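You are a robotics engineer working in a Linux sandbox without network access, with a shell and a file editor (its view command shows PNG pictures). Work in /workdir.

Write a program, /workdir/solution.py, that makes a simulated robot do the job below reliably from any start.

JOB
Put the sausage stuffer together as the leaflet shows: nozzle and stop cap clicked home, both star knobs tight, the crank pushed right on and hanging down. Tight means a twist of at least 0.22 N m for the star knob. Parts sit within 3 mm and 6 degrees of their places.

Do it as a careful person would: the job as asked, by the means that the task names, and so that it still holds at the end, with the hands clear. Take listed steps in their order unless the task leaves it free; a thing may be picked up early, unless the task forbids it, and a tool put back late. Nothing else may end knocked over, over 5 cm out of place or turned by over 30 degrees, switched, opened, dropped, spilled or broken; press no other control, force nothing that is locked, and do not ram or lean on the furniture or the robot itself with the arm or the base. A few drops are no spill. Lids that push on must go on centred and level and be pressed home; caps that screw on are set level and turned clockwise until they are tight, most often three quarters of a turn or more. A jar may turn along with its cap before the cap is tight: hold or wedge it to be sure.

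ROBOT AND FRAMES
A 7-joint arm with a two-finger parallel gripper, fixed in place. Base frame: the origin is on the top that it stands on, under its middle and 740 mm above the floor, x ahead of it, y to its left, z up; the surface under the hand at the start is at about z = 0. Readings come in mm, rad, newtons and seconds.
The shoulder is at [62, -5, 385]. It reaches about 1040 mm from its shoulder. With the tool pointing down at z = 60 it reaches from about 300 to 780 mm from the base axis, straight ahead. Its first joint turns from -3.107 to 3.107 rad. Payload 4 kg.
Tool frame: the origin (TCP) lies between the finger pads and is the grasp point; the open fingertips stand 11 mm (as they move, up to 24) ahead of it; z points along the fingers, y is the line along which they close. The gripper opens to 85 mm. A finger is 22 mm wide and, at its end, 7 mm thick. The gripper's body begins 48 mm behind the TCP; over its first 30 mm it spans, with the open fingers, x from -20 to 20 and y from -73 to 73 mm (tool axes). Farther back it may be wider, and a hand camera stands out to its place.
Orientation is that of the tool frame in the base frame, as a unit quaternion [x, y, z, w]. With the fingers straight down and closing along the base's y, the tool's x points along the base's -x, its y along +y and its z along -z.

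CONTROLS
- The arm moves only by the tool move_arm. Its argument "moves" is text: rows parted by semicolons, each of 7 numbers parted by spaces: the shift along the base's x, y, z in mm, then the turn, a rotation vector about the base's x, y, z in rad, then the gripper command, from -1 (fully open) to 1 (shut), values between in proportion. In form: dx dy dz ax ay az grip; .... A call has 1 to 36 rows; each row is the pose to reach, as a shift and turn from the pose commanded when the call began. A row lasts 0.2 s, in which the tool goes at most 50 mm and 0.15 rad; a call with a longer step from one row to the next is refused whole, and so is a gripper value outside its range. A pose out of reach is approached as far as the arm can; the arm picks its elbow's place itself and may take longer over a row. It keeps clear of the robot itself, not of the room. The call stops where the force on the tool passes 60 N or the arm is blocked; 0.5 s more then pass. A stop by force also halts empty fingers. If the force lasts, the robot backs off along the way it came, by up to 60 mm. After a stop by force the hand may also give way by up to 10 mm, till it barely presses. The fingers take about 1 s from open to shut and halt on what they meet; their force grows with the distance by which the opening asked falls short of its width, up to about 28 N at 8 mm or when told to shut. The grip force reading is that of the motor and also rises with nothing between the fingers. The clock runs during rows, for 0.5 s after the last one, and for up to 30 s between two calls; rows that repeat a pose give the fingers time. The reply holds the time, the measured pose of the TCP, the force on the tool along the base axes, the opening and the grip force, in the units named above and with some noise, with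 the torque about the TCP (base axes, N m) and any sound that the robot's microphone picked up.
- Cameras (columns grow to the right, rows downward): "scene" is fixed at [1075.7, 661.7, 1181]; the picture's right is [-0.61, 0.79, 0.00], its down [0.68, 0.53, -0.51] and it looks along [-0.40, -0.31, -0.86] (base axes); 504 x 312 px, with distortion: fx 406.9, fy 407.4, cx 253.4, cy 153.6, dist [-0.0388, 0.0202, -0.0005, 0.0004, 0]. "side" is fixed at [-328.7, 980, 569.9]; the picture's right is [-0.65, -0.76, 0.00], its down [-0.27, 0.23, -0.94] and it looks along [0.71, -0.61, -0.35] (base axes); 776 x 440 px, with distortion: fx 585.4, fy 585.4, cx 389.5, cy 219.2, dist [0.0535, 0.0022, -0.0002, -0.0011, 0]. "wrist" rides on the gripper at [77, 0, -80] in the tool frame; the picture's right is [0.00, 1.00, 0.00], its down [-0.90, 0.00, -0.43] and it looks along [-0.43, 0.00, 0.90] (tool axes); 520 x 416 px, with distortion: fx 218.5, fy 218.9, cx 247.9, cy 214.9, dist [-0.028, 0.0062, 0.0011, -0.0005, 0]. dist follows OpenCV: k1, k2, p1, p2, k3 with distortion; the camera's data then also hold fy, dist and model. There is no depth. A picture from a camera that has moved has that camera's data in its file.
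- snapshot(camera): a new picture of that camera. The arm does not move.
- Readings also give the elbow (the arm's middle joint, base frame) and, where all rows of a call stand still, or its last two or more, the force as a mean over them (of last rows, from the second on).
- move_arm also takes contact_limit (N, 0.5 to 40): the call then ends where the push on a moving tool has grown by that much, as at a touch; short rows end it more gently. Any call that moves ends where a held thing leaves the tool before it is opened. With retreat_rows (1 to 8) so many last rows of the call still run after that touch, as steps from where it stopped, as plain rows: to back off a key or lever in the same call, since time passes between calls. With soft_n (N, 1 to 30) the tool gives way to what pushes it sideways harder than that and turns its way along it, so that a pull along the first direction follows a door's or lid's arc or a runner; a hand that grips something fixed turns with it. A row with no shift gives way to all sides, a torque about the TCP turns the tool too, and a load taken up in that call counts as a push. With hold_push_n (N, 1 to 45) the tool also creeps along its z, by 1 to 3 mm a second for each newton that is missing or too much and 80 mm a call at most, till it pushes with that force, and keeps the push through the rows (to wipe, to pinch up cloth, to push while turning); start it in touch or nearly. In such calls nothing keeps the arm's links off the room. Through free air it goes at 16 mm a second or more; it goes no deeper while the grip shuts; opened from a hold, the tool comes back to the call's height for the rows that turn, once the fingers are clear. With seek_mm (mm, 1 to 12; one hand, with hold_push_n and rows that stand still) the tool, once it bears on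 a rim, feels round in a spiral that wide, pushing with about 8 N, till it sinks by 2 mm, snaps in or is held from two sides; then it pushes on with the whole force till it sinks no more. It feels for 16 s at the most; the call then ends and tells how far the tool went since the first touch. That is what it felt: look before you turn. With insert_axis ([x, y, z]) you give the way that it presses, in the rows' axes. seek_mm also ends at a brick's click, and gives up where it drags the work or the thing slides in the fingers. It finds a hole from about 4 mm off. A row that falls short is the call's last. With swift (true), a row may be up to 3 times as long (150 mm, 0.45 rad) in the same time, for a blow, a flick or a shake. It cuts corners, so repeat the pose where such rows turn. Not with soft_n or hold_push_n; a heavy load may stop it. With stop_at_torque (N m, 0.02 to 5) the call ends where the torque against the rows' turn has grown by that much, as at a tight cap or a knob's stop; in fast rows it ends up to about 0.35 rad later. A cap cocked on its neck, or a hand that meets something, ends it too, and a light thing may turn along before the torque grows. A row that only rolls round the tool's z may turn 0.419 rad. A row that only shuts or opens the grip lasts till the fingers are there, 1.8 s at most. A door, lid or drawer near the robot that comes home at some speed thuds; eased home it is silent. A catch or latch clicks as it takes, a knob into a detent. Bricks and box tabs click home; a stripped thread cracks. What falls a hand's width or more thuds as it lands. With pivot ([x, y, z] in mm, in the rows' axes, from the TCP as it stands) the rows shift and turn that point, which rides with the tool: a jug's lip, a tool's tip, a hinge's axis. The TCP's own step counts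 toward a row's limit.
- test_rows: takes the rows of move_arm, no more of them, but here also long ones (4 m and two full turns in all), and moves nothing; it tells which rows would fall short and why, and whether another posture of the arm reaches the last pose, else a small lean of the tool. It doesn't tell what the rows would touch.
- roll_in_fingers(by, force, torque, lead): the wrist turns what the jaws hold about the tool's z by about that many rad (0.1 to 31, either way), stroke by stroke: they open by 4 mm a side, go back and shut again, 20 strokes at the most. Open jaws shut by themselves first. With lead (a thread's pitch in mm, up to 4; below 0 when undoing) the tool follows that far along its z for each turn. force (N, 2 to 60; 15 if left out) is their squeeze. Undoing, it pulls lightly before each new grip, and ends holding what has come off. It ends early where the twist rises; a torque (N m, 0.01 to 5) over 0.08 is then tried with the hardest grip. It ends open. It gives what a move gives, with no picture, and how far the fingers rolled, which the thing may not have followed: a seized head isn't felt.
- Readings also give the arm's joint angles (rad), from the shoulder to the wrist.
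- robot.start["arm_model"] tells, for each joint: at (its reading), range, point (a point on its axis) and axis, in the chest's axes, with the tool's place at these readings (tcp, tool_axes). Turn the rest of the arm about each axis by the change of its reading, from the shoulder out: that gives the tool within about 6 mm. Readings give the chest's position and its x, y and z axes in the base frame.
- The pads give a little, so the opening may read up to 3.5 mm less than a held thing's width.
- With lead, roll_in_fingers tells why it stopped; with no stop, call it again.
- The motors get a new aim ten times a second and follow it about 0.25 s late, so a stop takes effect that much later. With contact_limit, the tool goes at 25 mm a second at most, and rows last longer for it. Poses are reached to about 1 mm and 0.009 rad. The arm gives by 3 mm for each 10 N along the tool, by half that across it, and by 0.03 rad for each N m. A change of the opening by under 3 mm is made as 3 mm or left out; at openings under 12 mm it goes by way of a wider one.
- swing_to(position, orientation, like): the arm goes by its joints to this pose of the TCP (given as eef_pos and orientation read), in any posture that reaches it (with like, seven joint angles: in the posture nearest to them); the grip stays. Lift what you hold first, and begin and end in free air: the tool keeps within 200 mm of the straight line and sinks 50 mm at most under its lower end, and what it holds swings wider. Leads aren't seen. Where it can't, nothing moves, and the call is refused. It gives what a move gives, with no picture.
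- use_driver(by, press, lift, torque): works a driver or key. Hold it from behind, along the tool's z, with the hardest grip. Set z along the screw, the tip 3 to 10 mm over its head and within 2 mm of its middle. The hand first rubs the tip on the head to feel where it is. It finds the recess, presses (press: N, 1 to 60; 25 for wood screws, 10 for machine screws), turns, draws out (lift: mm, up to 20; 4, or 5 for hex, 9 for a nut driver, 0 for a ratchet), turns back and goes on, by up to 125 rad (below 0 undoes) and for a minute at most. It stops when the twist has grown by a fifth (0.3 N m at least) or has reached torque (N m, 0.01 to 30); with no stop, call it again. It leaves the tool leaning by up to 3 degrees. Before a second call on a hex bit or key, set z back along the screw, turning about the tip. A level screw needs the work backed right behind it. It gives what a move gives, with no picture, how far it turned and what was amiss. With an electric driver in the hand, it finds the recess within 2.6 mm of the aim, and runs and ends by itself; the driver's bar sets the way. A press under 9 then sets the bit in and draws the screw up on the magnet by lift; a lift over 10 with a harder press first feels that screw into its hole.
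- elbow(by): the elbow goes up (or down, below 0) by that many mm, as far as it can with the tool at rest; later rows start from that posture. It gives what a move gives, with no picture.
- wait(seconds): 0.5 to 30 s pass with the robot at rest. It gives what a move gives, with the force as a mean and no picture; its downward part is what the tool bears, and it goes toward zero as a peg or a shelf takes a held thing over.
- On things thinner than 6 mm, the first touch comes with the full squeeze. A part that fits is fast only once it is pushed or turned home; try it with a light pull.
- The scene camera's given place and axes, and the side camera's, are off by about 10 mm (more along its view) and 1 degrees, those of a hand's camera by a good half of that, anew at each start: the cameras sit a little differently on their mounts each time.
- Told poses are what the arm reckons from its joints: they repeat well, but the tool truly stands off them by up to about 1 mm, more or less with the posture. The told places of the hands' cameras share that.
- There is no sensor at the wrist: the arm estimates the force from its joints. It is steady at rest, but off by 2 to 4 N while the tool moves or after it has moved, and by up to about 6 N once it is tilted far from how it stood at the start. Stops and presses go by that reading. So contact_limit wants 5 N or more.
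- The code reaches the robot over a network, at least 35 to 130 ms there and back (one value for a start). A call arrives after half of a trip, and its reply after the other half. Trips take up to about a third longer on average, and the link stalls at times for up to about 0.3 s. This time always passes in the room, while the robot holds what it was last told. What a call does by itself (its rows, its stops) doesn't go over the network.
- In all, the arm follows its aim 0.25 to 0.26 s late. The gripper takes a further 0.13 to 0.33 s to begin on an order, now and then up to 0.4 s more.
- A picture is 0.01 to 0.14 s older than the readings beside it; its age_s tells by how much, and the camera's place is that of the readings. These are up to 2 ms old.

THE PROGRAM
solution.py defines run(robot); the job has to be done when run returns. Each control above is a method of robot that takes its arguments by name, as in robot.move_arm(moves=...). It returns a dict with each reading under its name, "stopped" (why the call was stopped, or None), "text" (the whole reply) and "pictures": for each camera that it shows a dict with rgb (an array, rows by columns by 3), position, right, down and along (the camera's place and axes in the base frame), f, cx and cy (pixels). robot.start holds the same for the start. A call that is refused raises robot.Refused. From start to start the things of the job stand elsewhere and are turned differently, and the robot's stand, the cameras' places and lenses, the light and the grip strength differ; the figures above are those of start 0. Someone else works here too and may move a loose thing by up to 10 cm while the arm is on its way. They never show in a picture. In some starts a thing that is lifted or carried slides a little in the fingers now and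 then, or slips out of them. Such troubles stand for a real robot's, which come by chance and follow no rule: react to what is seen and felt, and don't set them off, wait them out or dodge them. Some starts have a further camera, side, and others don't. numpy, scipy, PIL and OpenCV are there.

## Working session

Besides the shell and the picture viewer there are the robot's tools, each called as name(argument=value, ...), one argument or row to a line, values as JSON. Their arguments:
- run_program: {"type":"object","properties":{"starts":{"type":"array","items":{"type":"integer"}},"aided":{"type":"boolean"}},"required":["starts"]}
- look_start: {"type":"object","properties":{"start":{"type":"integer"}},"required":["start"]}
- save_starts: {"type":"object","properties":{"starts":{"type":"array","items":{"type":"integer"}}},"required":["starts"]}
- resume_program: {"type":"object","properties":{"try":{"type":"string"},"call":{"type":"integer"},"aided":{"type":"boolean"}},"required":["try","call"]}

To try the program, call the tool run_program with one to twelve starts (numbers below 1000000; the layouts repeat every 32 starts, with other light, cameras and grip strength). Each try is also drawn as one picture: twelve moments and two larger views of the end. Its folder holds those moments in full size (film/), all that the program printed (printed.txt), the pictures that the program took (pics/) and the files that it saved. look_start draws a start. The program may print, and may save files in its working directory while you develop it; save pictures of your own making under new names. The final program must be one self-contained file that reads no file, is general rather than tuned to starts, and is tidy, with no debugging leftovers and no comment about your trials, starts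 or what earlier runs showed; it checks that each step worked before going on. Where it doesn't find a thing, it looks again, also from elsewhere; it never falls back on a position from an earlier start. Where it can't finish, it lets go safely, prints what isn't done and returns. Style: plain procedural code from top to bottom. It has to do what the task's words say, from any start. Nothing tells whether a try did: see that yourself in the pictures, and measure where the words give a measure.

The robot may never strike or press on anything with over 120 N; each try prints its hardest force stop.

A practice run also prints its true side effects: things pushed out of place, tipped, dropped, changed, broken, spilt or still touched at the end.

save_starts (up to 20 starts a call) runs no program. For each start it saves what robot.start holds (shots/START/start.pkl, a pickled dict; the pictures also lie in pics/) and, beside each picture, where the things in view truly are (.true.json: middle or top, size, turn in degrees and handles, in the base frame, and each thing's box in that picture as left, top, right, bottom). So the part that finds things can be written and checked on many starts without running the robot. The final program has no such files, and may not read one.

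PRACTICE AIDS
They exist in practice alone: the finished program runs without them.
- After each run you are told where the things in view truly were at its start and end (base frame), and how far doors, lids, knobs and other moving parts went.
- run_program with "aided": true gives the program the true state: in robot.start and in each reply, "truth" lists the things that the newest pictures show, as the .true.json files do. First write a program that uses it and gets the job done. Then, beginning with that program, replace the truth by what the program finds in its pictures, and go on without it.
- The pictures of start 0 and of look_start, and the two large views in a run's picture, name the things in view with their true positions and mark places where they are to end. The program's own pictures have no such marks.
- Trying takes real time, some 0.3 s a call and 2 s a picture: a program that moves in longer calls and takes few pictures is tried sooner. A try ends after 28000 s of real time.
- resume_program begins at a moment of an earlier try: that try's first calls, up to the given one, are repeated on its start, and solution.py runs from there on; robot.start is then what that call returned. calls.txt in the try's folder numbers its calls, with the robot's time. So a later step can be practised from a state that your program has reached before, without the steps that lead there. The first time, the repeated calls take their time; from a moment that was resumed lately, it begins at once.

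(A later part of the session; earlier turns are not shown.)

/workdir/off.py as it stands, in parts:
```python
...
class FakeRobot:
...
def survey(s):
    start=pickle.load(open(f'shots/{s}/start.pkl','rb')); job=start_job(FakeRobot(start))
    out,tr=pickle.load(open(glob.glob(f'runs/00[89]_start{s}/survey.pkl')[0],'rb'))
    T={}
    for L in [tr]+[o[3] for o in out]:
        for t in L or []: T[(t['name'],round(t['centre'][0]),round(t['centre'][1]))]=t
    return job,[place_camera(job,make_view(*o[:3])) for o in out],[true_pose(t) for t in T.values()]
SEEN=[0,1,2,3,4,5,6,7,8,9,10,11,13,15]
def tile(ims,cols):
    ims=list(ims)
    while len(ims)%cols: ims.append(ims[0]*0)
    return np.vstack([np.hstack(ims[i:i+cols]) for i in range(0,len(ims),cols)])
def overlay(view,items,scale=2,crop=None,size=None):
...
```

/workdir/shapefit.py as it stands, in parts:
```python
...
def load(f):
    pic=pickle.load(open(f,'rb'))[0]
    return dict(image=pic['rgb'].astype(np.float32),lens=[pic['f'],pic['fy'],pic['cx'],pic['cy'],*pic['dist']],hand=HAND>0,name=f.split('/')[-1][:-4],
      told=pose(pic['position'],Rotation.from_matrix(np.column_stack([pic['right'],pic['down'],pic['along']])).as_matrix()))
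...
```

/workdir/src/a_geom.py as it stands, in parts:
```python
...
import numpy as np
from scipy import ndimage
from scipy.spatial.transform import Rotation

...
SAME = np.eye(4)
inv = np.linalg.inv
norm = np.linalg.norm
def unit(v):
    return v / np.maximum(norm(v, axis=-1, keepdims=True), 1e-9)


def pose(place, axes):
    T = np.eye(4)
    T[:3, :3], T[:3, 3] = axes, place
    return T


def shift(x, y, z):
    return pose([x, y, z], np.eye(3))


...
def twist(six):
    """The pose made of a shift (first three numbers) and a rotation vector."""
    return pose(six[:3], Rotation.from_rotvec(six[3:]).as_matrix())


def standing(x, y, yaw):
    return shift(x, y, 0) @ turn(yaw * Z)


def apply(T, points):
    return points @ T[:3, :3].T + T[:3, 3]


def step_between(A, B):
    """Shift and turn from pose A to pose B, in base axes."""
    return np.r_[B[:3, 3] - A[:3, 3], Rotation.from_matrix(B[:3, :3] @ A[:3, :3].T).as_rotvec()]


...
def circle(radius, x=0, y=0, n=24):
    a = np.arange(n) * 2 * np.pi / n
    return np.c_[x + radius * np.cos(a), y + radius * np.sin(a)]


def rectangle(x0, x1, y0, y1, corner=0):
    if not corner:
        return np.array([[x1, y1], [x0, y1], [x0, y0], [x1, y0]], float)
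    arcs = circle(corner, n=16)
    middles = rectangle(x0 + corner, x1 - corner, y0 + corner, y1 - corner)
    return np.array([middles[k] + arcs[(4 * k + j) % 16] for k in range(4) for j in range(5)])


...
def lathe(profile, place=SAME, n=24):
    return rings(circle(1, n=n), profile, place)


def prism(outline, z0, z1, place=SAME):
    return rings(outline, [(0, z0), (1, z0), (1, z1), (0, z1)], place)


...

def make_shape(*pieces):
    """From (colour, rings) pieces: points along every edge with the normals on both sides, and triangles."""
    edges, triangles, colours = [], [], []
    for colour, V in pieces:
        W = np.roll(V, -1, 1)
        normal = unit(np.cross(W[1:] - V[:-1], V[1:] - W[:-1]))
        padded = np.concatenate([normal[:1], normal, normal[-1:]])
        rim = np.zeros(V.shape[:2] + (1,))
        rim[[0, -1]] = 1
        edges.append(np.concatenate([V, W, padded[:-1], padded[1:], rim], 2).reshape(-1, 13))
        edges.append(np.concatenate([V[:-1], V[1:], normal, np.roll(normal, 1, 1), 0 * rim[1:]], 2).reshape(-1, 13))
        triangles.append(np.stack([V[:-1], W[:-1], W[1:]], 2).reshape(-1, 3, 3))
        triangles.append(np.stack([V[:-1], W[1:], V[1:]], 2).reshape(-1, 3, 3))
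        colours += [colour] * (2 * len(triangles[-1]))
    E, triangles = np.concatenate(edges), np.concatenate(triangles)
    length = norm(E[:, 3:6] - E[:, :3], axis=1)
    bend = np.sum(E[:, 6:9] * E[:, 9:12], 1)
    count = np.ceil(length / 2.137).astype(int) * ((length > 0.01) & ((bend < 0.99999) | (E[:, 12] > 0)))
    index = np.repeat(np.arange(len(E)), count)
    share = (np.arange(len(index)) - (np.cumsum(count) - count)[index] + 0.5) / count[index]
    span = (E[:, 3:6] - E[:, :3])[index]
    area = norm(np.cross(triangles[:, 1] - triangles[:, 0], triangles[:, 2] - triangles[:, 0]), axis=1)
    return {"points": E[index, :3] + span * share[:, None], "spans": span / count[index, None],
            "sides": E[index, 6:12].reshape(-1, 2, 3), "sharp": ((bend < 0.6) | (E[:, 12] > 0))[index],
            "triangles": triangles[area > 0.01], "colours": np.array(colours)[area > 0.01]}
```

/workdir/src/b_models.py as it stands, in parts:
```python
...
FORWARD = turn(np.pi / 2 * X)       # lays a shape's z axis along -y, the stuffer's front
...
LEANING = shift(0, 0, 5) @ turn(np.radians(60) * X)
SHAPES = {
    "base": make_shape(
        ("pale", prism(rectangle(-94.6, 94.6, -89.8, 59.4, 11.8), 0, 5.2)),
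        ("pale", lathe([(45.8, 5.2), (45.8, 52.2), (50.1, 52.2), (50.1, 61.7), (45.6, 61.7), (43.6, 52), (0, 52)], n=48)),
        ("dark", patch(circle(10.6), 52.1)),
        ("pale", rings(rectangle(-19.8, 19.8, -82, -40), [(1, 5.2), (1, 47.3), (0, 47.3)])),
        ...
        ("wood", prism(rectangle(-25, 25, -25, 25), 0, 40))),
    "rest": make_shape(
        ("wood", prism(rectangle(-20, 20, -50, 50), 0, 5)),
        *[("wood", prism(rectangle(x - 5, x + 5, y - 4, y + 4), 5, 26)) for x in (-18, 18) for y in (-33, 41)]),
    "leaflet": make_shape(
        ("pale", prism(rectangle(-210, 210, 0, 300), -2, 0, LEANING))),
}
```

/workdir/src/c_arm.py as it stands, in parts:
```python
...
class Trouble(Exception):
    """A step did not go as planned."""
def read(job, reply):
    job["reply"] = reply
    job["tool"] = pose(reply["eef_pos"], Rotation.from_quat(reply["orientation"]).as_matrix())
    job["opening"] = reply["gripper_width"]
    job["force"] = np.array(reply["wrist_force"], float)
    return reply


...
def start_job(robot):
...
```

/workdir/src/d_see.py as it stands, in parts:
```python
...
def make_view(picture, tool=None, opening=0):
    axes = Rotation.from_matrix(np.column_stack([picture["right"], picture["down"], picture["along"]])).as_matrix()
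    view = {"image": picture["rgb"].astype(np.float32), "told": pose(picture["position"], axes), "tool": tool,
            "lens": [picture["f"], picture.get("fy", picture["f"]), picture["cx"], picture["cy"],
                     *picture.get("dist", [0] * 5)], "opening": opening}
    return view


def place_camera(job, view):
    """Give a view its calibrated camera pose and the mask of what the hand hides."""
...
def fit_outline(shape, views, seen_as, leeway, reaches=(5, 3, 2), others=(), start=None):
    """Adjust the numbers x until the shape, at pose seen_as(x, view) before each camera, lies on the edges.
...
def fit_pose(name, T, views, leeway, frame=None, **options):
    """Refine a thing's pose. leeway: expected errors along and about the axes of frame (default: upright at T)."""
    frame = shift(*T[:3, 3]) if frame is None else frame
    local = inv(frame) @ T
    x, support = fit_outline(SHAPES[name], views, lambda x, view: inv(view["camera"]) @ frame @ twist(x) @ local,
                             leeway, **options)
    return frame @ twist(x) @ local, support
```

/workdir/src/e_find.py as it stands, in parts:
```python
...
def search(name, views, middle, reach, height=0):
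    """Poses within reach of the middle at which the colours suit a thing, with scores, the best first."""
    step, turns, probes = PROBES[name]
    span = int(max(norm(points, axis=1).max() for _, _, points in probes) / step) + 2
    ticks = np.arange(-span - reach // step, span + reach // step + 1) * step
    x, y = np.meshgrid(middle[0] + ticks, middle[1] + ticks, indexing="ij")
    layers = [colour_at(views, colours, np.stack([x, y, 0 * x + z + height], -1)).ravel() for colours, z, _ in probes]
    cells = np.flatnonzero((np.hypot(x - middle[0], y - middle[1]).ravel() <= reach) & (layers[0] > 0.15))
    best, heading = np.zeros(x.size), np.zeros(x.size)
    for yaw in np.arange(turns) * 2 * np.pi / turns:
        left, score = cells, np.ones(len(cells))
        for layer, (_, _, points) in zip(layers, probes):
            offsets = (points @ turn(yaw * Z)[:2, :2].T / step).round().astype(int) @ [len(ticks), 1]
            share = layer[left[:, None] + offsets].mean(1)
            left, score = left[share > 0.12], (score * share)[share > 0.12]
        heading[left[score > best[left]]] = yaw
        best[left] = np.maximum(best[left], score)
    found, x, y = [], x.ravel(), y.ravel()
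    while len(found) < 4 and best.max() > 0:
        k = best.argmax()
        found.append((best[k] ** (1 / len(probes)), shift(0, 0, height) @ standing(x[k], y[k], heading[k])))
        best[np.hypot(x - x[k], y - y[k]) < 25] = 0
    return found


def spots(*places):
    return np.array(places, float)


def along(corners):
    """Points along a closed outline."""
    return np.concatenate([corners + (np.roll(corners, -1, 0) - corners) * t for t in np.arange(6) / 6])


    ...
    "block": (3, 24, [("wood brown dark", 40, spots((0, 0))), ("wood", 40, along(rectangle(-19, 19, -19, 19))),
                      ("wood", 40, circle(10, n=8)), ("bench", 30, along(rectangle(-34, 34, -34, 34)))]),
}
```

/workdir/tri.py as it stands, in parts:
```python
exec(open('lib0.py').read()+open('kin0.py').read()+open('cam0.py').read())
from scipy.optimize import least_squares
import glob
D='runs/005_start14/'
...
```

```bash
cd /workdir && cat >> src/e_find.py <<'E'
LYING = {"nozzle": shift(0, 0, 26) @ FORWARD, "pin": shift(0, 0, 7.4) @ FORWARD}
ON_BENCH = [3, 3, 0.5, 0.003, 0.003, 0.1]


def locate(job, name, views, middle, reach, leeway=ON_BENCH):
    """The poses near the middle at which a thing may stand on the bench, with their merits, the best first."""
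    found = search(name, views, middle, reach, job["bench"])
    fitted = []
    for score, T in found:
        if score > 0.8 * found[0][0]:
            T, support = fit_pose(name, T @ LYING.get(name, SAME), views, leeway, reaches=(6, 4, 3, 2))
            fitted.append((score ** 2 * support, T))
    return sorted(fitted, key=lambda pair: -pair[0])


def calibrate(job, views):
    """From views all round the base: where the camera truly sits on the hand, and where the base stands."""
    base = job["things"]["base"]
    found = [(view, locate(job, "base", [view], base[:2, 3], 70, [8, 8, 8, 0.02, 0.02, 0.08])) for view in views]
    seen = [(view, inv(view["camera"]) @ poses[0][1]) for view, poses in found if poses and poses[0][0] > 0.15]
    if len(seen) < 3:
        raise Trouble("the base shows in too few pictures")
    base = standing(*base[:2, 3], heading(seen[0][0]["camera"] @ seen[0][1]))
    corners = np.c_[rectangle(-90, 90, -90, 60), np.zeros(4)]

    def misfit(x):
        gaps = [apply(view["told"] @ twist(x[:6]) @ T, corners) - apply(base @ twist(x[6:]), corners) for view, T in seen]
        return np.r_[np.ravel(gaps), x / [10, 10, 10, 0.02, 0.02, 0.02, 50, 50, 1, 0.002, 0.002, 0.2]]

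    x = least_squares(misfit, np.zeros(12), loss="soft_l1", x_scale=np.tile([1, 1, 1, 0.003, 0.003, 0.003], 2)).x
    x, support = fit_outline(SHAPES["base"], views,
                             lambda x, view: inv(view["told"] @ twist(x[:6])) @ base @ twist(x[6:]),
                             [10, 10, 10, 0.02, 0.02, 0.02, 50, 50, 0.3, 1e-4, 1e-4, 0.2], (4, 3, 2, 2), start=x)
    job["mount"], job["things"]["base"] = twist(x[:6]), base @ twist(x[6:])
    job["bench"] = job["things"]["base"][2, 3]
    for view in views:
        place_camera(job, view)
    return support
E
python3 - <<'E'
s=open('/workdir/src/a_geom.py').read()
s=s.replace("from scipy import ndimage\n","from scipy.optimize import least_squares\n")
s=s.replace('''def apply(T''','''def heading(T):
    return np.arctan2(T[1, 0], T[0, 0])


def apply(T''')
open('/workdir/src/a_geom.py','w').write(s)
s=open('/workdir/src/e_find.py').read()
s=s.replace("best, heading = np","best, best_yaw = np").replace("heading[left","best_yaw[left").replace("heading[k]","best_yaw[k]")
open('/workdir/src/e_find.py','w').write(s)
E
cat > t2.py <<'E'
from off import *
np.set_printoptions(precision=2,suppress=True,linewidth=200)
out={}
for s in SEEN:
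    job,views,T=survey(s); start=job['robot'].start
    v=place_camera(job,make_view(start['pictures']['scene']))
    t=time.time(); f=locate(job,'base',[v],(400,0),700,[8,8,8,.02,.02,.08])
    line='%2d '%s+' '.join('%.2f(%d,%d,%d)'%(c,T[0,3],T[1,3],np.degrees(heading(T))) for c,T in f[:2])
    job['things']['base']=f[0][1]; t1=time.time()
    sup=calibrate(job,views[3:]); m=step_between(SAME,job['mount']); B=job['things']['base']
    print(line,'| %.2f'%sup,m[:3],np.degrees(m[3:]),B[:3,3],'%.2f'%np.degrees(heading(B)),'t %.1f %.1f'%(t1-t,time.time()-t1))
    out[s]=(job['mount'],B)
    d=[]
    for v in views:
        place_camera(job,v); T,sp=fit_pose('base',B,[v],[2,2,.1,1e-4,1e-4,.02],reaches=(3,2)); d.append(np.r_[(T-B)[:2,3],sp])
    print('     ',' '.join('(%.1f %.1f %.2f)'%tuple(x) for x in d))
pickle.dump(out,open('calib.pkl','wb'))
E
python3 t2.py
```

```text
 0 0.37(521,248,178) 0.08(595,249,-93) | 0.59 [-2.39 -2.91 -3.98] [-0.4   0.08  0.08] [530.52 219.87  -0.43] -179.73 t 1.4 3.1
      (0.8 0.0 0.68) (-0.2 -0.0 0.67) (2.6 1.4 0.51) (0.0 0.1 0.62) (-0.1 -0.1 0.60) (0.1 0.2 0.60) (0.1 0.5 0.54) (0.2 -0.3 0.65)
 1 0.49(467,-211,0) 0.14(431,-269,137) | 0.59 [-7.61 -0.34  4.68] [ 0.06  0.25 -0.57] [ 468.84 -220.43    0.22] -0.14 t 1.5 2.9
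      (-0.1 0.3 0.57) (0.0 1.3 0.61) (-0.6 0.6 0.61) (-0.3 -0.0 0.58) (0.1 0.4 0.60) (0.2 0.0 0.62) (0.2 -0.2 0.58) (-0.2 -0.1 0.61)
 2 0.29(517,-110,0) 0.10(558,-106,-91) | 0.62 [ 2.4  -7.08  1.29] [ 0.44  0.17 -0.13] [ 519.99 -119.84   -0.3 ] -0.14 t 1.6 3.1
      (0.3 0.0 0.65) (0.0 0.0 0.00) (-0.4 -0.2 0.62) (-0.2 -0.0 0.63) (0.2 0.1 0.59) (-0.1 -0.2 0.64) (-0.1 0.2 0.63) (0.2 -0.0 0.65)
 3 0.27(465,-236,0) 0.09(506,-235,-7) | 0.52 [-4.78 -1.11 -0.54] [1.09 0.48 0.49] [ 469.76 -220.3    -0.2 ] 0.15 t 2.1 3.4
      (0.2 -0.7 0.53) (-0.2 1.7 0.43) (-0.3 -1.4 0.58) (-0.0 0.3 0.51) (0.2 -0.1 0.48) (0.1 -0.2 0.53) (-0.1 -0.1 0.55) (-0.2 0.0 0.58)
 4 0.25(480,190,43) 0.10(448,163,132) | 0.58 [-0.05 -2.41 -0.93] [ 0.04  0.18 -0.11] [488.35 176.9   -0.32] 44.98 t 2.5 3.0
      (0.7 0.2 0.62) (-0.8 -0.5 0.58) (0.0 0.4 0.62) (0.1 0.0 0.59) (-0.2 -0.1 0.55) (-0.0 0.1 0.62) (-0.0 0.5 0.53) (0.2 -0.2 0.64)
 5 0.25(480,184,-179) 0.09(512,188,-80) | 0.63 [ 5.44  6.59 -9.92] [ 0.17  0.33 -0.38] [480.4  170.36   0.01] 179.80 t 1.3 1.6
      (0.3 -0.2 0.67) (-0.9 0.4 0.69) (0.5 -1.7 0.57) (0.2 0.1 0.65) (-0.1 -0.2 0.64) (0.1 0.0 0.64) (-0.3 0.0 0.59) (0.3 0.2 0.67)
 6 0.35(407,-204,1) 0.09(456,-203,-83) | 0.50 [ 1.04 -1.82 12.81] [ 0.72  0.64 -0.48] [ 420.66 -171.36   -0.28] 0.44 t 0.8 1.6
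      (-0.1 -0.7 0.55) (-2.3 2.1 0.42) (-0.2 -1.8 0.52) (0.3 -0.1 0.49) (-0.9 -0.3 0.44) (-0.1 0.3 0.49) (0.2 0.2 0.55) (-0.0 -0.1 0.57)
 7 0.25(346,-188,0) 0.10(317,-226,136) | 0.54 [-5.35  8.26 -3.78] [ 0.4   0.3  -0.09] [ 369.23 -220.3     0.27] -0.17 t 1.3 2.8
      (0.2 0.4 0.61) (0.4 0.8 0.51) (-0.3 0.6 0.58) (-0.2 -0.0 0.53) (0.1 0.4 0.56) (0.2 -0.2 0.63) (0.1 0.0 0.49) (-0.3 -0.2 0.52)
 8 0.27(503,-221,0) 0.08(533,-272,-145) | 0.62 [  2.44   4.4  -12.35] [-0.18  0.17 -0.44] [ 520.08 -219.56   -0.08] 0.07 t 1.1 2.7
      (-0.2 -0.0 0.58) (-0.3 1.5 0.60) (-0.8 -0.4 0.75) (-0.3 -0.1 0.63) (0.1 0.2 0.60) (-0.0 0.0 0.65) (0.1 0.1 0.62) (0.1 -0.1 0.64)
 9 0.37(532,-174,0) | 0.56 [8.14 0.9  0.35] [-0.38  0.14 -0.11] [ 519.89 -170.81   -0.29] 0.06 t 0.8 2.5
      (0.1 -0.2 0.61) (-0.7 0.6 0.56) (-0.4 0.0 0.74) (-0.3 0.0 0.55) (0.0 0.0 0.54) (0.2 0.1 0.57) (-0.1 -0.1 0.57) (0.1 -0.1 0.62)
10 0.27(539,-180,0) 0.09(576,-267,-153) | 0.57 [ 2.    8.49 -1.68] [-0.23 -0.01  0.33] [ 519.83 -170.56   -0.13] -0.66 t 1.0 2.1
      (0.4 0.3 0.62) (1.2 -2.4 0.56) (-1.1 2.1 0.78) (-0.2 -0.2 0.57) (0.0 0.0 0.53) (-0.2 -0.0 0.57) (-0.1 0.3 0.59) (0.4 -0.0 0.64)
11 0.22(530,-215,134) 0.12(553,-180,-44) | 0.60 [-7.36  8.06 -5.56] [-0.36  0.54 -0.3 ] [ 530.98 -219.48   -0.29] 134.96 t 1.9 2.1
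      (0.8 -0.2 0.58) (0.5 0.6 0.77) (0.3 -1.4 0.52) (0.1 0.0 0.60) (-0.2 -0.0 0.60) (-0.0 0.1 0.60) (0.2 0.0 0.56) (-0.1 -0.1 0.65)
13 0.42(513,-214,0) 0.14(482,-270,122) | 0.54 [-0.12  2.8   2.4 ] [ 0.38  0.06 -0.27] [ 519.64 -221.42   -0.55] -0.14 t 1.5 2.1
      (1.0 -0.6 0.56) (-0.8 0.4 0.50) (0.2 0.2 0.66) (-0.1 0.1 0.53) (-0.1 0.0 0.51) (0.2 0.1 0.54) (0.0 0.1 0.57) (-0.0 -0.3 0.60)
15 0.28(508,-244,0) 0.10(486,-292,135) | 0.64 [ 3.43  5.96 -7.22] [-0.04  0.32 -0.03] [ 520.55 -220.03   -0.34] 0.05 t 1.0 2.1
      (0.3 -0.3 0.64) (-0.1 0.5 0.62) (-0.7 -0.5 0.77) (0.0 -0.1 0.63) (-0.1 -0.1 0.61) (-0.1 0.1 0.66) (0.0 0.2 0.64) (0.2 -0.1 0.68)
```

```bash
cd /workdir && cat > t2.py <<'E'
from off import *
np.set_printoptions(precision=2,suppress=True,linewidth=200)
out={}
for s in SEEN:
    job,views,TT=survey(s); start=job['robot'].start
    v=place_camera(job,make_view(start['pictures']['scene']))
    f=locate(job,'base',[v],(400,0),700,[8,8,8,.02,.02,.08])
    job['things']['base']=f[0][1]; t1=time.time()
    sup=calibrate(job,views); m=step_between(SAME,job['mount']); B=job['things']['base']
    print(s,'| %.2f'%sup,m[:3],np.degrees(m[3:]),B[:3,3],'%.2f'%np.degrees(heading(B)))
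    out[s]=(job['mount'],B); line='   '
    t=time.time()
    for name in PROBES:
        if name=='base': continue
        f=locate(job,name,views,B[:2,3],560); tr=[T for n,T in TT if n==name]; k=len(tr)
        line+=' %s'%name
        for c,T in f[:max(k,1)]:
            e=min([(norm((T-U)[:2,3]),np.degrees(norm(step_between(T,U)[3:]))) for U in tr] or [(-1,-1)])
            line+=' %.2f:%.0f'%(c,e[0])+('/%.0f'%e[1] if name in('bridge','crank','nozzle','pin') else '')+('!!' if e[0]>3 else '')
        line+='(%.2f)'%(f[k][0] if len(f)>k else 0)
    print(line,'t %.0f'%(time.time()-t))
pickle.dump(out,open('calib.pkl','wb'))
E
python3 t2.py
```

```text
0 | 0.59 [-0.28 -3.6  -3.64] [-0.53 -0.31  0.28] [530.35 220.01  -0.17] 179.97
    barrel 0.27:0(0.00) piston 0.41:1(0.07) bridge 0.42:1/0(0.00) knob 0.39:0 0.35:0(0.09) cap 0.44:1(0.13) crank 0.37:1/0(0.00) nozzle 0.32:1/1(0.18) pin 0.39:1/1(0.00) block 0.44:1(0.00) t 17
1 | 0.58 [-7.14 -0.24  5.28] [ 0.14  0.17 -0.47] [ 468.83 -220.34   -0.12] -0.24
    barrel 0.41:1(0.00) piston 0.43:1(0.08) bridge 0.49:1/0(0.00) knob 0.26:2 0.25:2(0.07) cap 0.46:2(0.12) crank 0.49:1/1(0.00) nozzle 0.22:2/1(0.14) pin 0.47:1/1(0.00) block 0.44:1(0.00) t 19
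2 | 0.62 [ 2.47 -7.19  1.53] [ 0.44  0.15 -0.11] [ 519.99 -119.83   -0.37] -0.17
    barrel 0.33:1(0.00) piston 0.45:1(0.08) bridge 0.51:1/0(0.00) knob 0.41:0 0.40:0(0.08) cap 0.47:1(0.13) crank 0.49:1/0(0.04) nozzle 0.27:1/1(0.16) pin 0.33:1/1(0.00) block 0.42:1(0.00) t 18
3 | 0.51 [-4.05 -1.28 -0.52] [1.06 0.32 0.75] [ 469.9  -220.32   -0.07] -0.15
    barrel 0.32:0(0.00) piston 0.33:0(0.06) bridge 0.37:1/0(0.00) knob 0.34:1 0.31:0(0.06) cap 0.35:1(0.14) crank 0.41:1/0(0.00) nozzle 0.23:0/1(0.14) pin 0.26:0/1(0.00) block 0.37:0(0.00) t 16
4 | 0.58 [ 0.73 -2.45 -1.33] [ 0.01  0.05 -0.09] [488.32 176.93  -0.25] 44.95
    barrel 0.43:1(0.00) piston 0.38:0(0.08) bridge 0.42:2/1(0.00) knob 0.37:1 0.32:0(0.06) cap 0.49:1(0.00) crank 0.50:1/0(0.00) nozzle 0.27:0/1(0.16) pin 0.43:1/0(0.00) block 0.45:1(0.00) t 12
5 | 0.61 [ 5.49  5.77 -9.42] [ 0.09  0.34 -0.59] [480.49 170.3   -0.22] -179.99
    barrel 0.34:1(0.00) piston 0.40:1(0.10) bridge 0.48:0/0(0.00) knob 0.45:1 0.44:1(0.00) cap 0.43:0(0.14) crank 0.38:1/0(0.10) nozzle 0.33:0/0(0.20) pin 0.18:18/162!!(0.11) block 0.48:1(0.00) t 18
6 | 0.49 [ 2.87 -2.1  12.65] [ 0.67  0.27 -0.1 ] [ 421.06 -171.38   -0.43] -0.07
    barrel 0.18:1(0.02) piston 0.31:2(0.06) bridge 0.34:2/0(0.00) knob 0.29:2 0.21:1(0.00) cap 0.35:1(0.10) crank 0.29:2/0(0.06) nozzle 0.15:3/1(0.12) pin 0.30:2/1(0.00) block 0.35:1(0.00) t 16
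7 | 0.54 [-5.24  8.12 -3.29] [ 0.42  0.29 -0.08] [ 369.22 -220.17   -0.05] -0.15
    barrel 0.41:1(0.00) piston 0.40:1(0.07) bridge 0.43:1/0(0.00) knob 0.32:1 0.23:1(0.03) cap 0.31:1(0.13) crank 0.39:0/0(0.08) nozzle 0.22:3/0(0.15) pin 0.35:1/2(0.13) block 0.37:1(0.00) t 16
8 | 0.61 [  3.07   4.26 -11.98] [-0.16  0.05 -0.28] [ 520.1  -219.57   -0.39] -0.09
    barrel 0.46:1(0.00) piston 0.44:1(0.09) bridge 0.48:2/0(0.00) knob 0.40:1 0.35:0(0.08) cap 0.48:1(0.14) crank 0.53:1/0(0.00) nozzle 0.27:1/0(0.17) pin 0.49:1/0(0.00) block 0.45:1(0.00) t 15
9 | 0.57 [8.83 1.03 0.46] [-0.34  0.01 -0.02] [ 519.9  -170.73   -0.45] -0.06
    barrel 0.37:1(0.00) piston 0.37:0(0.06) bridge 0.45:1/0(0.00) knob 0.40:1 0.34:2(0.08) cap 0.37:1(0.17) crank 0.50:1/0(0.00) nozzle 0.29:0/1(0.17) pin 0.39:1/2(0.00) block 0.43:1(0.00) t 15
10 | 0.58 [ 0.76  7.95 -0.93] [-0.24  0.27 -0.07] [ 519.76 -170.73   -0.73] -0.12
    barrel 0.38:0(0.00) piston 0.36:0(0.06) bridge 0.42:1/0(0.00) knob 0.33:1 0.19:1(0.02) cap 0.40:0(0.10) crank 0.46:1/0(0.00) nozzle 0.23:1/0(0.15) pin 0.42:2/2(0.00) block 0.41:1(0.00) t 18
11 | 0.58 [-6.75  6.96 -5.62] [-0.55  0.46 -0.42] [ 531.04 -219.49   -0.06] 135.06
    barrel 0.33:1(0.00) piston 0.43:1(0.06) bridge 0.43:2/0(0.00) knob 0.41:1 0.27:1(0.00) cap 0.45:1(0.13) crank 0.54:1/0(0.00) nozzle 0.29:1/0(0.17) pin 0.42:1/3(0.00) block 0.45:0(0.00) t 19
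13 | 0.53 [0.56 2.38 2.1 ] [ 0.3  -0.06 -0.24] [ 519.69 -221.38   -0.54] -0.18
    barrel 0.34:1(0.00) piston 0.36:1(0.06) bridge 0.36:1/0(0.00) knob 0.28:2 0.26:2(0.05) cap 0.41:1(0.12) crank 0.32:2/0(0.06) nozzle 0.20:1/1(0.13) pin 0.34:2/1(0.13) block 0.39:1(0.00) t 16
15 | 0.64 [ 3.71  5.82 -7.15] [-0.06  0.26  0.05] [ 520.61 -220.07   -0.34] -0.04
    barrel 0.48:0(0.00) piston 0.47:1(0.09) bridge 0.47:1/1(0.00) knob 0.34:2 0.30:1(0.08) cap 0.48:1(0.14) crank 0.53:1/0(0.00) nozzle 0.26:1/1(0.17) pin 0.47:0/2(0.00) block 0.50:0(0.00) t 16
```

```bash
cd /workdir && ls runs/005_start14/*.pkl | xargs -n1 basename | tr '\n' ' '; cat > t2.py <<'E'
from off import *
np.set_printoptions(precision=1,suppress=True,linewidth=200)
C=pickle.load(open('calib.pkl','rb'))
print()
for s in SEEN:
    job,views,TT=survey(s); B=C[s][1]; D=dict(TT)
    L=inv(B)@D['leaflet']; R=inv(D['rest'])@D['nozzle']; N=inv(B)@D['nozzle']
    print(s,'leaflet',L[:2,3],round(np.degrees(heading(L))),'nozzle in rest',R[:3,3],R[:3,2],'nozzle in base',N[:2,3],N[:2,2],'robot',inv(B)[:2,3])
print(pickle.load(open('fit14b.pkl','rb')).__class__)
E
python3 t2.py; grep -n "fit14b" *.py | head
```

```text
barrel_0.pkl barrel_1.pkl barrel_2.pkl barrel_3.pkl barrel_4.pkl barrel_5.pkl barrel_6.pkl base_0.pkl base_1.pkl base_2.pkl base_3.pkl base_4.pkl base_5.pkl base_6.pkl block_0.pkl block_1.pkl block_2.pkl block_3.pkl block_4.pkl block_5.pkl bridge_0.pkl bridge_1.pkl bridge_2.pkl bridge_3.pkl cap_0.pkl cap_1.pkl cap_2.pkl cap_3.pkl cap_4.pkl cap_5.pkl cap_6.pkl cap_7.pkl cap_8.pkl crank_0.pkl crank_1.pkl crank_2.pkl crank_3.pkl knob_0.pkl knob_1.pkl knob_2.pkl knob_3.pkl knob_4.pkl knob_5.pkl nozzle_0.pkl nozzle_1.pkl nozzle_2.pkl nozzle_3.pkl nozzle_4.pkl outlet_0.pkl pin_0.pkl pin_1.pkl pin_2.pkl pin_3.pkl pin_4.pkl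 pin_5.pkl pin_6.pkl piston_0.pkl piston_1.pkl piston_2.pkl piston_3.pkl piston_4.pkl piston_5.pkl piston_6.pkl piston_7.pkl 
0 leaflet [-32.5 207.2] -4 nozzle in rest [-0.5 30.4 26. ] [ 0. -1.  0.] nozzle in base [ 128.  -166.3] [1.  0.2] robot [530.2 220.3]
1 leaflet [-90.7 205. ] 0 nozzle in rest [ 0.1 31.3 26. ] [ 0. -1.  0.] nozzle in base [296.1 -72.6] [ 0.9 -0.3] robot [-469.7  218.4]
2 leaflet [ 37.1 187.3] -5 nozzle in rest [-0.5 31.5 26. ] [ 0. -1.  0.] nozzle in base [ 204.5 -178. ] [1.  0.2] robot [-520.3  118.3]
3 leaflet [ 90.9 214.5] 8 nozzle in rest [-0.4 31.5 26. ] [ 0. -1.  0.] nozzle in base [156.2 -89.1] [1.  0.1] robot [-470.5  219.1]
4 leaflet [-16.  222.8] 5 nozzle in rest [-0.3 30.9 26. ] [ 0. -1.  0.] nozzle in base [ 124.1 -187.7] [1.  0.1] robot [-470.6  219.8]
5 leaflet [ 40.2 217.3] 1 nozzle in rest [-0.2 31.3 26. ] [-0. -1.  0.] nozzle in base [ 156.5 -169.6] [0.9 0.4] robot [480.5 170.3]
6 leaflet [-47.3 216.3] 0 nozzle in rest [-1.2 30.9 26. ] [ 0. -1.  0.] nozzle in base [ 257.4 -162.8] [ 0.9 -0.4] robot [-421.3  170.9]
7 leaflet [-16.2 234.1] 1 nozzle in rest [-0.1 30.4 26. ] [ 0. -1.  0.] nozzle in base [ 138.7 -186.7] [ 1.  -0.2] robot [-369.8  219.2]
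8 leaflet [ 11.6 192.7] 12 nozzle in rest [-0.6 31.4 26. ] [ 0. -1.  0.] nozzle in base [ 126. -197.] [ 1.  -0.1] robot [-520.4  218.7]
9 leaflet [-93.8 200.9] -4 nozzle in rest [-1.2 31.5 26. ] [ 0. -1.  0.] nozzle in base [ 118.6 -186.3] [1.  0.2] robot [-520.1  170.1]
10 leaflet [-110.9  188.2] -7 nozzle in rest [ 0.  30.5 26. ] [ 0. -1.  0.] nozzle in base [ 241.1 -185.8] [1. 0.] robot [-520.1  169.6]
11 leaflet [-98.4 181. ] 0 nozzle in rest [ 0.4 31.4 26. ] [ 0. -1.  0.] nozzle in base [ 197.2 -103.6] [ 0.8 -0.6] robot [530.9 219.7]
13 leaflet [-87.4 218.2] 3 nozzle in rest [-0.5 30.4 26. ] [ 0. -1.  0.] nozzle in base [ 243.5 -157.9] [ 1.  -0.3] robot [-520.4  219.8]
15 leaflet [-96.1 207.1] -2 nozzle in rest [-0.3 31.4 26. ] [ 0. -1.  0.] nozzle in base [ 265.9 -114. ] [ 1.  -0.2] robot [-520.8  219.7]
<class 'tuple'>
shapefit.py:117:    pickle.dump((x[:6],res),open('fit14b.pkl','wb'))
t2.py:9:print(pickle.load(open('fit14b.pkl','rb')).__class__)
```

```bash
cd /workdir && cat > t2.py <<'E'
from off import *
np.set_printoptions(precision=1,suppress=True,linewidth=200)
start=pickle.load(open('shots/14/start.pkl','rb')); job=start_job(FakeRobot(start))
def close(n):
    out=[]
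    for f in sorted(glob.glob(f'runs/005_start14/{n}_*.pkl')):
        pic,p,R=pickle.load(open(f,'rb'))[:3]; out.append(place_camera(job,make_view(pic,pose(p,R),85)))
    return out
job['things']['base']=standing(420,-220,0)
print(calibrate(job,close('base')+close('outlet')+close('nozzle')+close('crank')),step_between(SAME,job['mount']),job['things']['base'][:3,3])
V=close('nozzle'); N=locate(job,'nozzle',V,(620,-400),200)[0][1]; print(N)
R=N@inv(shift(0,31,26)@FORWARD)
from types import SimpleNamespace
def rest(a,b,c,d,e,f,g,h,i,j):
    return make_shape(("wood", prism(rectangle(-a, a, -50, 50), 0, b)),*[("wood", prism(rectangle(*sorted((s*x0,s*x1)), y - c, y + c), b, 26)) for s in (-1,1) for x0,x1,y in ((d,e,f),(g,h,i))])
SHAPES['rest']=rest(20,5,5,13,24,-37,13,24,40,0)
cv2.imwrite('v/a.png',tile([overlay(v,[('rest',R),('nozzle',N)],size=640) for v in V],3))
E
python3 t2.py
```

```text
0.5436319367965429 [ 6.1  0.3 -4.5  0.   0.  -0. ] [ 421.2 -220.    -0.7]
[[  -0.2    0.     1.   641.7]
 [   1.    -0.     0.2 -418.5]
 [   0.     1.    -0.    25.4]
 [   0.     0.     0.     1. ]]
```

View /workdir/v/a.png

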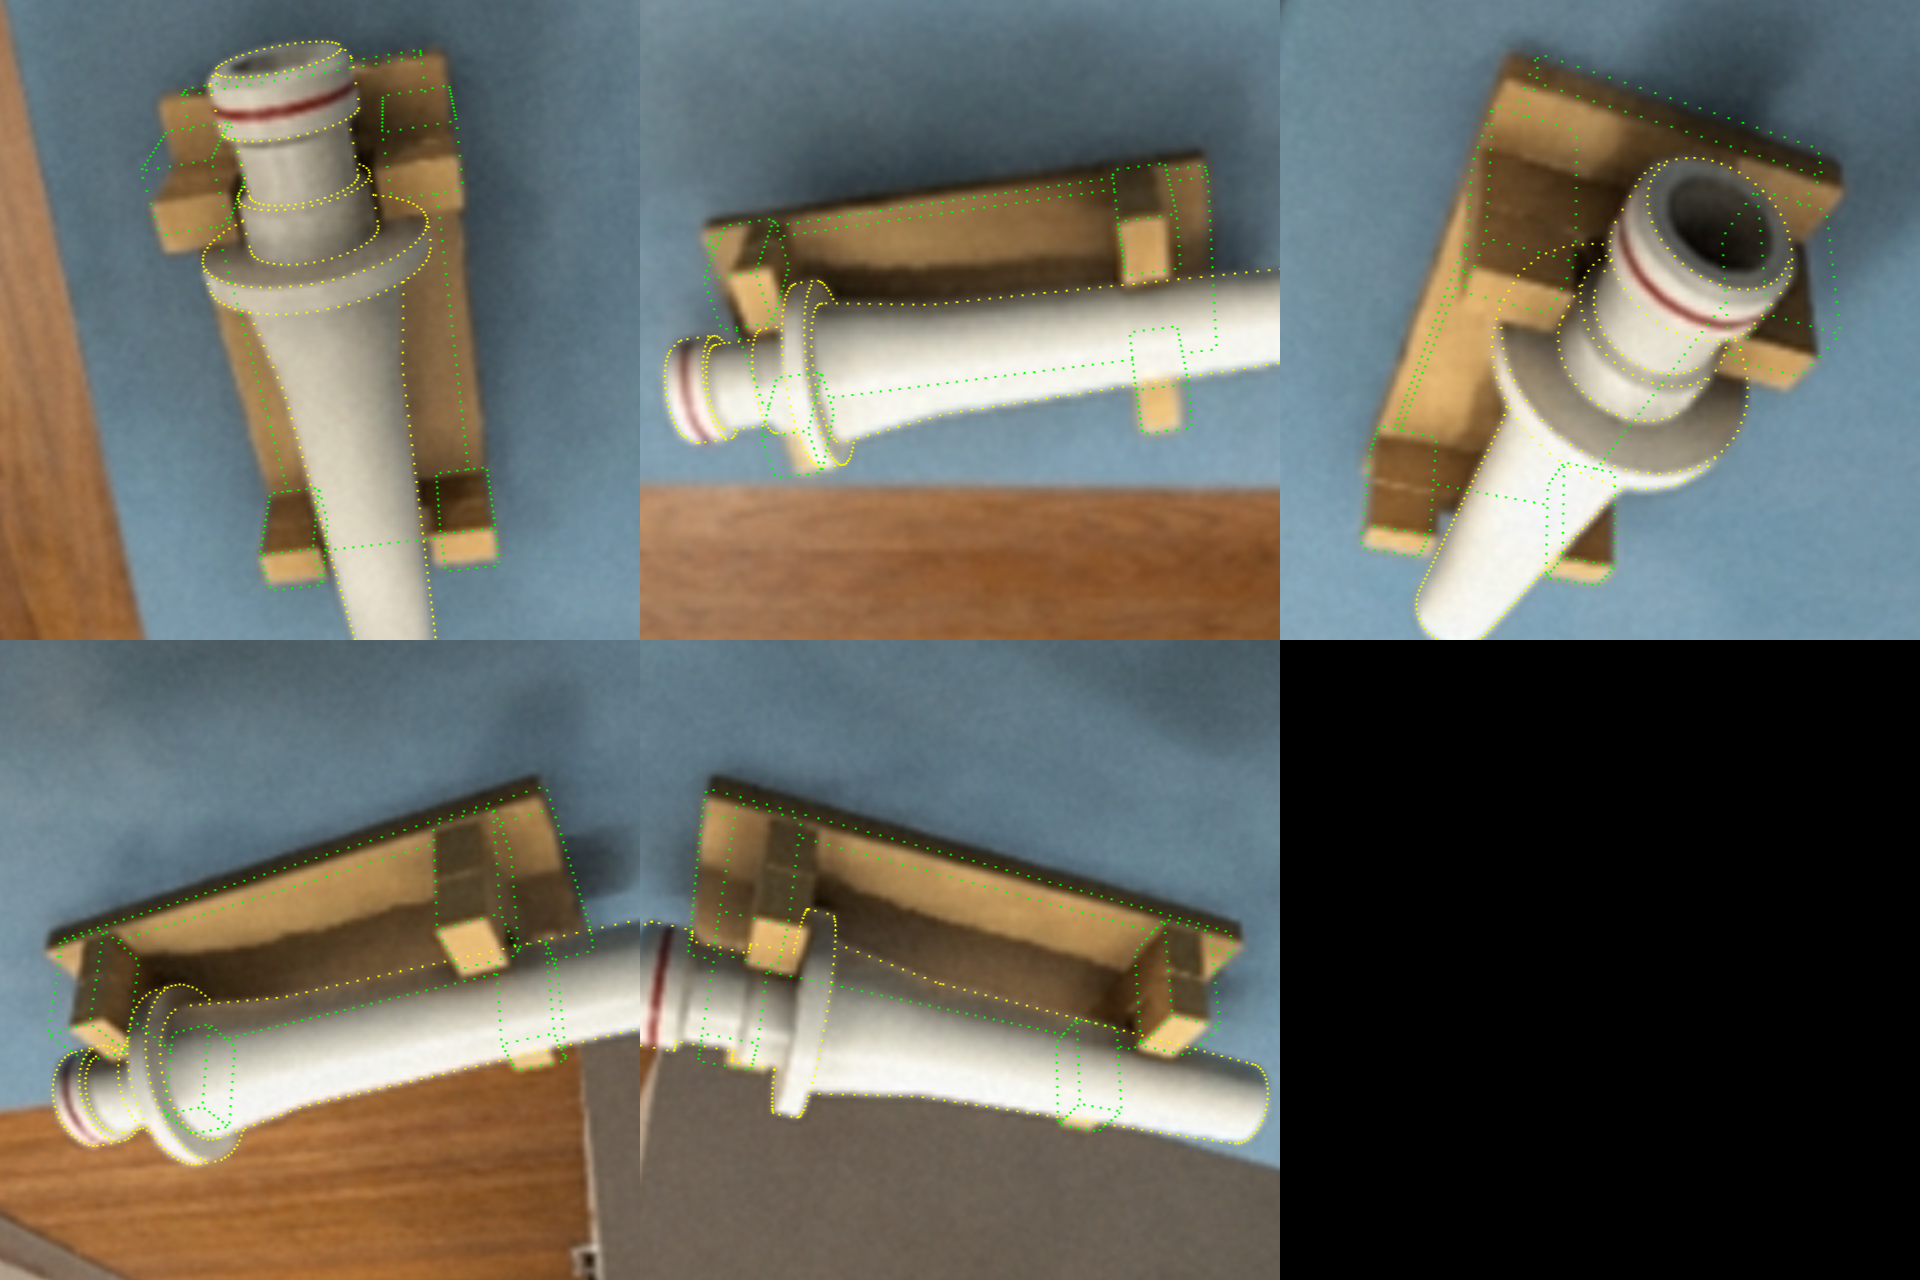

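```bash
cd /workdir && python3 - <<'E'
s=open('src/a_geom.py').read()
s=s.replace("from scipy.optimize import least_squares\n","from scipy.optimize import least_squares\nfrom scipy.spatial import cKDTree\n")
s=s.replace('''def make_shape(*pieces):
    """From (colour, rings) pieces: points along every edge with the normals on both sides, and triangles."""''','''def spread_points(triangles, spacing):
    """Points spread over the triangles, and for each the index of its triangle."""
    counts = np.ceil(norm(triangles - np.roll(triangles, 1, 1), axis=2).max(1) / spacing).astype(int)
    points, owners = [], []
    for n in np.unique(counts):
        i, j = np.tril_indices(n + 1)
        points.append((np.c_[n - i, i - j, j] / n @ triangles[counts == n]).reshape(-1, 3))
        owners.append(np.repeat(np.flatnonzero(counts == n), len(i)))
    points, owners = np.concatenate(points), np.concatenate(owners)
    keep = np.unique((points / spacing).round(), axis=0, return_index=True)[1]
    return points[keep], owners[keep]


def make_shape(*pieces, spacing=3):
    """From (colour, rings) pieces: points along every edge with the normals on both sides, triangles, and a skin."""''')
s=s.replace('''    area = norm(np.cross(triangles[:, 1] - triangles[:, 0], triangles[:, 2] - triangles[:, 0]), axis=1)
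''','''    normals = np.cross(triangles[:, 1] - triangles[:, 0], triangles[:, 2] - triangles[:, 0])
    real = norm(normals, axis=1) > 0.01
    skin, owners = spread_points(triangles[real], spacing)
''')
s=s.replace('''"triangles": triangles[area > 0.01], "colours": np.array(colours)[area > 0.01]}''','''"triangles": triangles[real], "skin": skin, "normals": unit(normals[real][owners]),
            "colours": np.array(colours)[real][owners]}''')
open('src/a_geom.py','w').write(s)
s=open('src/b_models.py').read()
a=s.index('    "rest": make_shape(')
s=s[:a]+'''    "rest": make_shape(
        ("wood", prism(rectangle(-24, 24, -50, 50), 0, 5)),
        *[("wood", prism(rectangle(x - 6, x + 6, y - 4, y + 4), 5, 26)) for x in (-18, 18) for y in (-37, 37)]),
    "leaflet": make_shape(
        ("pale", prism(rectangle(-210, 210, 0, 300), -2, 0, LEANING)), spacing=8),
    "stand": make_shape(
        ("dark", prism(rectangle(-100, 115, -125, 225), 0, 100)),
        ("dark", lathe([(45, 100), (45, 120), (26, 120), (26, 900)], shift(-60, 180, 0), 12)),
        ("pale", lathe([(50, 100), (50, 450), (0, 450)], shift(60, 0, 0), 12)), spacing=10),
}
'''
open('src/b_models.py','w').write(s)
s=open('src/e_find.py').read()
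s=s.replace('''("wood", 40, circle(10, n=8)), ("bench", 30, along(rectangle(-34, 34, -34, 34)))]),
''','''("wood", 40, circle(10, n=8)), ("bench", 30, along(rectangle(-34, 34, -34, 34)))]),
    "rest": (3, 60, [("wood pale", 5, spots((0, 0))), ("wood brown", 5, spots(*[(x, y) for x in (-19, 19) for y in (-20, 0, 20)])),
                     ("wood", 26, rectangle(-19, 19, -37, 37)), ("bench", 5, along(rectangle(-33, 33, -58, 58)))]),
    "leaflet": (6, 120, [("pale", 12, spots((0, 5))), ("bench", 0, np.c_[-200:201:40, [-9] * 11]),
                         ("pale", 14, np.c_[-200:201:40, [6] * 11]), ("pale wood", 90, spots((-200, 49), (200, 49))),
                         ("bench", 40, spots((-222, 20), (222, 20)))]),
''')
open('src/e_find.py','w').write(s)
E
cat > t2.py <<'E'
import time; t=time.time()
from off import *
print(time.time()-t,{n:len(s['skin']) for n,s in SHAPES.items()})
np.set_printoptions(precision=0,suppress=True,linewidth=200)
C=pickle.load(open('calib.pkl','rb')); R={}
for s in SEEN:
    job,views,TT=survey(s); job['mount'],B=C[s]; D=dict(TT); job['bench']=B[2,3]
    for v in views: place_camera(job,v)
    for n,T in TT: R.setdefault(n,[]).append((inv(B)@T)[:2,3])
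    line=str(s); t=time.time()
    for n,mid,reach,lee in (('rest',B[:2,3],500,ON_BENCH),('leaflet',apply(B,210*Y)[:2],200,[10,10,.5,.003,.003,.1])):
        f=locate(job,n,views,mid,reach,lee)
        line+=' %s '%n+' '.join('%.2f%s/%.0f'%(c,(inv(D[n])@T)[:2,3],np.degrees(heading(inv(D[n])@T))) for c,T in f[:2])
    print(line,'%.0f'%(time.time()-t))
for n in R: print(n,np.min(R[n],0),np.max(R[n],0))
E
python3 t2.py
```

```text
1.2664706707000732 {'base': 13441, 'nozzle': 1266, 'pin': 181, 'barrel': 6688, 'piston': 2490, 'bridge': 2566, 'knob': 571, 'cap': 342, 'crank': 1132, 'block': 1346, 'rest': 1706, 'leaflet': 2823, 'stand': 5809}
0 rest 0.25[1. 0.]/-179 0.06[ 78. 345.]/167 leaflet 0.47[-1. -1.]/-0 0.26[ 6. -0.]/-0 3
1 rest 0.25[-2.  1.]/-1 0.06[-253.  441.]/-74 leaflet 0.39[-1.  3.]/-0 0.39[-1. -1.]/-0 2
2 rest 0.20[-0.  0.]/179 0.06[ 91. 418.]/-9 leaflet 0.66[ 1. -0.]/0 0.26[-28.  -0.]/0 2
3 rest 0.23[-1.  1.]/-1 0.05[-11. 385.]/175 leaflet 0.50[-1. -1.]/-0 0.10[20. -4.]/4 2
4 rest 0.22[-0. -1.]/-180 0.06[ 44. 323.]/-98 leaflet 0.64[ 1. -1.]/0 0.17[13.  2.]/3 2
5 rest 0.24[-0.  1.]/180 0.05[150. 322.]/68 leaflet 0.56[-0. -1.]/0 0.16[-10.   8.]/-3 3
6 rest 0.26[-1. -3.]/0 0.05[-172.  447.]/-157 leaflet 0.48[ 1. -2.]/-0 0.21[53. -1.]/0 3
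7 rest 0.19[-1.  0.]/-0 0.06[-57. 333.]/-77 leaflet 0.38[ 0. -1.]/0 0.30[-2.  1.]/-1 3
8 rest 0.21[0. 0.]/180 0.07[-12. 332.]/-84 leaflet 0.71[0. 0.]/-0 0.06[116.   5.]/14 3
9 rest 0.19[-1.  0.]/0 0.05[ 93. 331.]/-8 leaflet 0.62[ 1. -1.]/0 3
10 rest 0.23[-1. -0.]/-0 0.06[ 12. 439.]/89 leaflet 0.61[ 0. -0.]/-0 3
11 rest 0.32[-0.  0.]/180 leaflet 0.51[-1. -1.]/-0 0.20[46. -1.]/-0 3
13 rest 0.21[-2. -1.]/-0 0.05[-113.  452.]/-159 leaflet 0.56[ 1. -1.]/0 0.36[ 1. -1.]/0 3
15 rest 0.34[ 0. -1.]/-1 0.07[-138.  472.]/14 leaflet 0.61[1. 1.]/1 2
pin [-354. -169.] [ 83. 104.]
barrel [-373. -159.] [ 95. 122.]
piston [-433. -162.] [ 89. 111.]
bridge [  -7. -163.] [338. 216.]
crank [ 295. -128.] [458. 162.]
nozzle [ 119. -197.] [296. -73.]
knob [  82. -177.] [353. 111.]
cap [-310. -236.] [ 51. -38.]
rest [ 149. -200.] [326. -83.]
block [-171. -151.] [-168. -149.]
leaflet [-111.  181.] [ 91. 234.]
```

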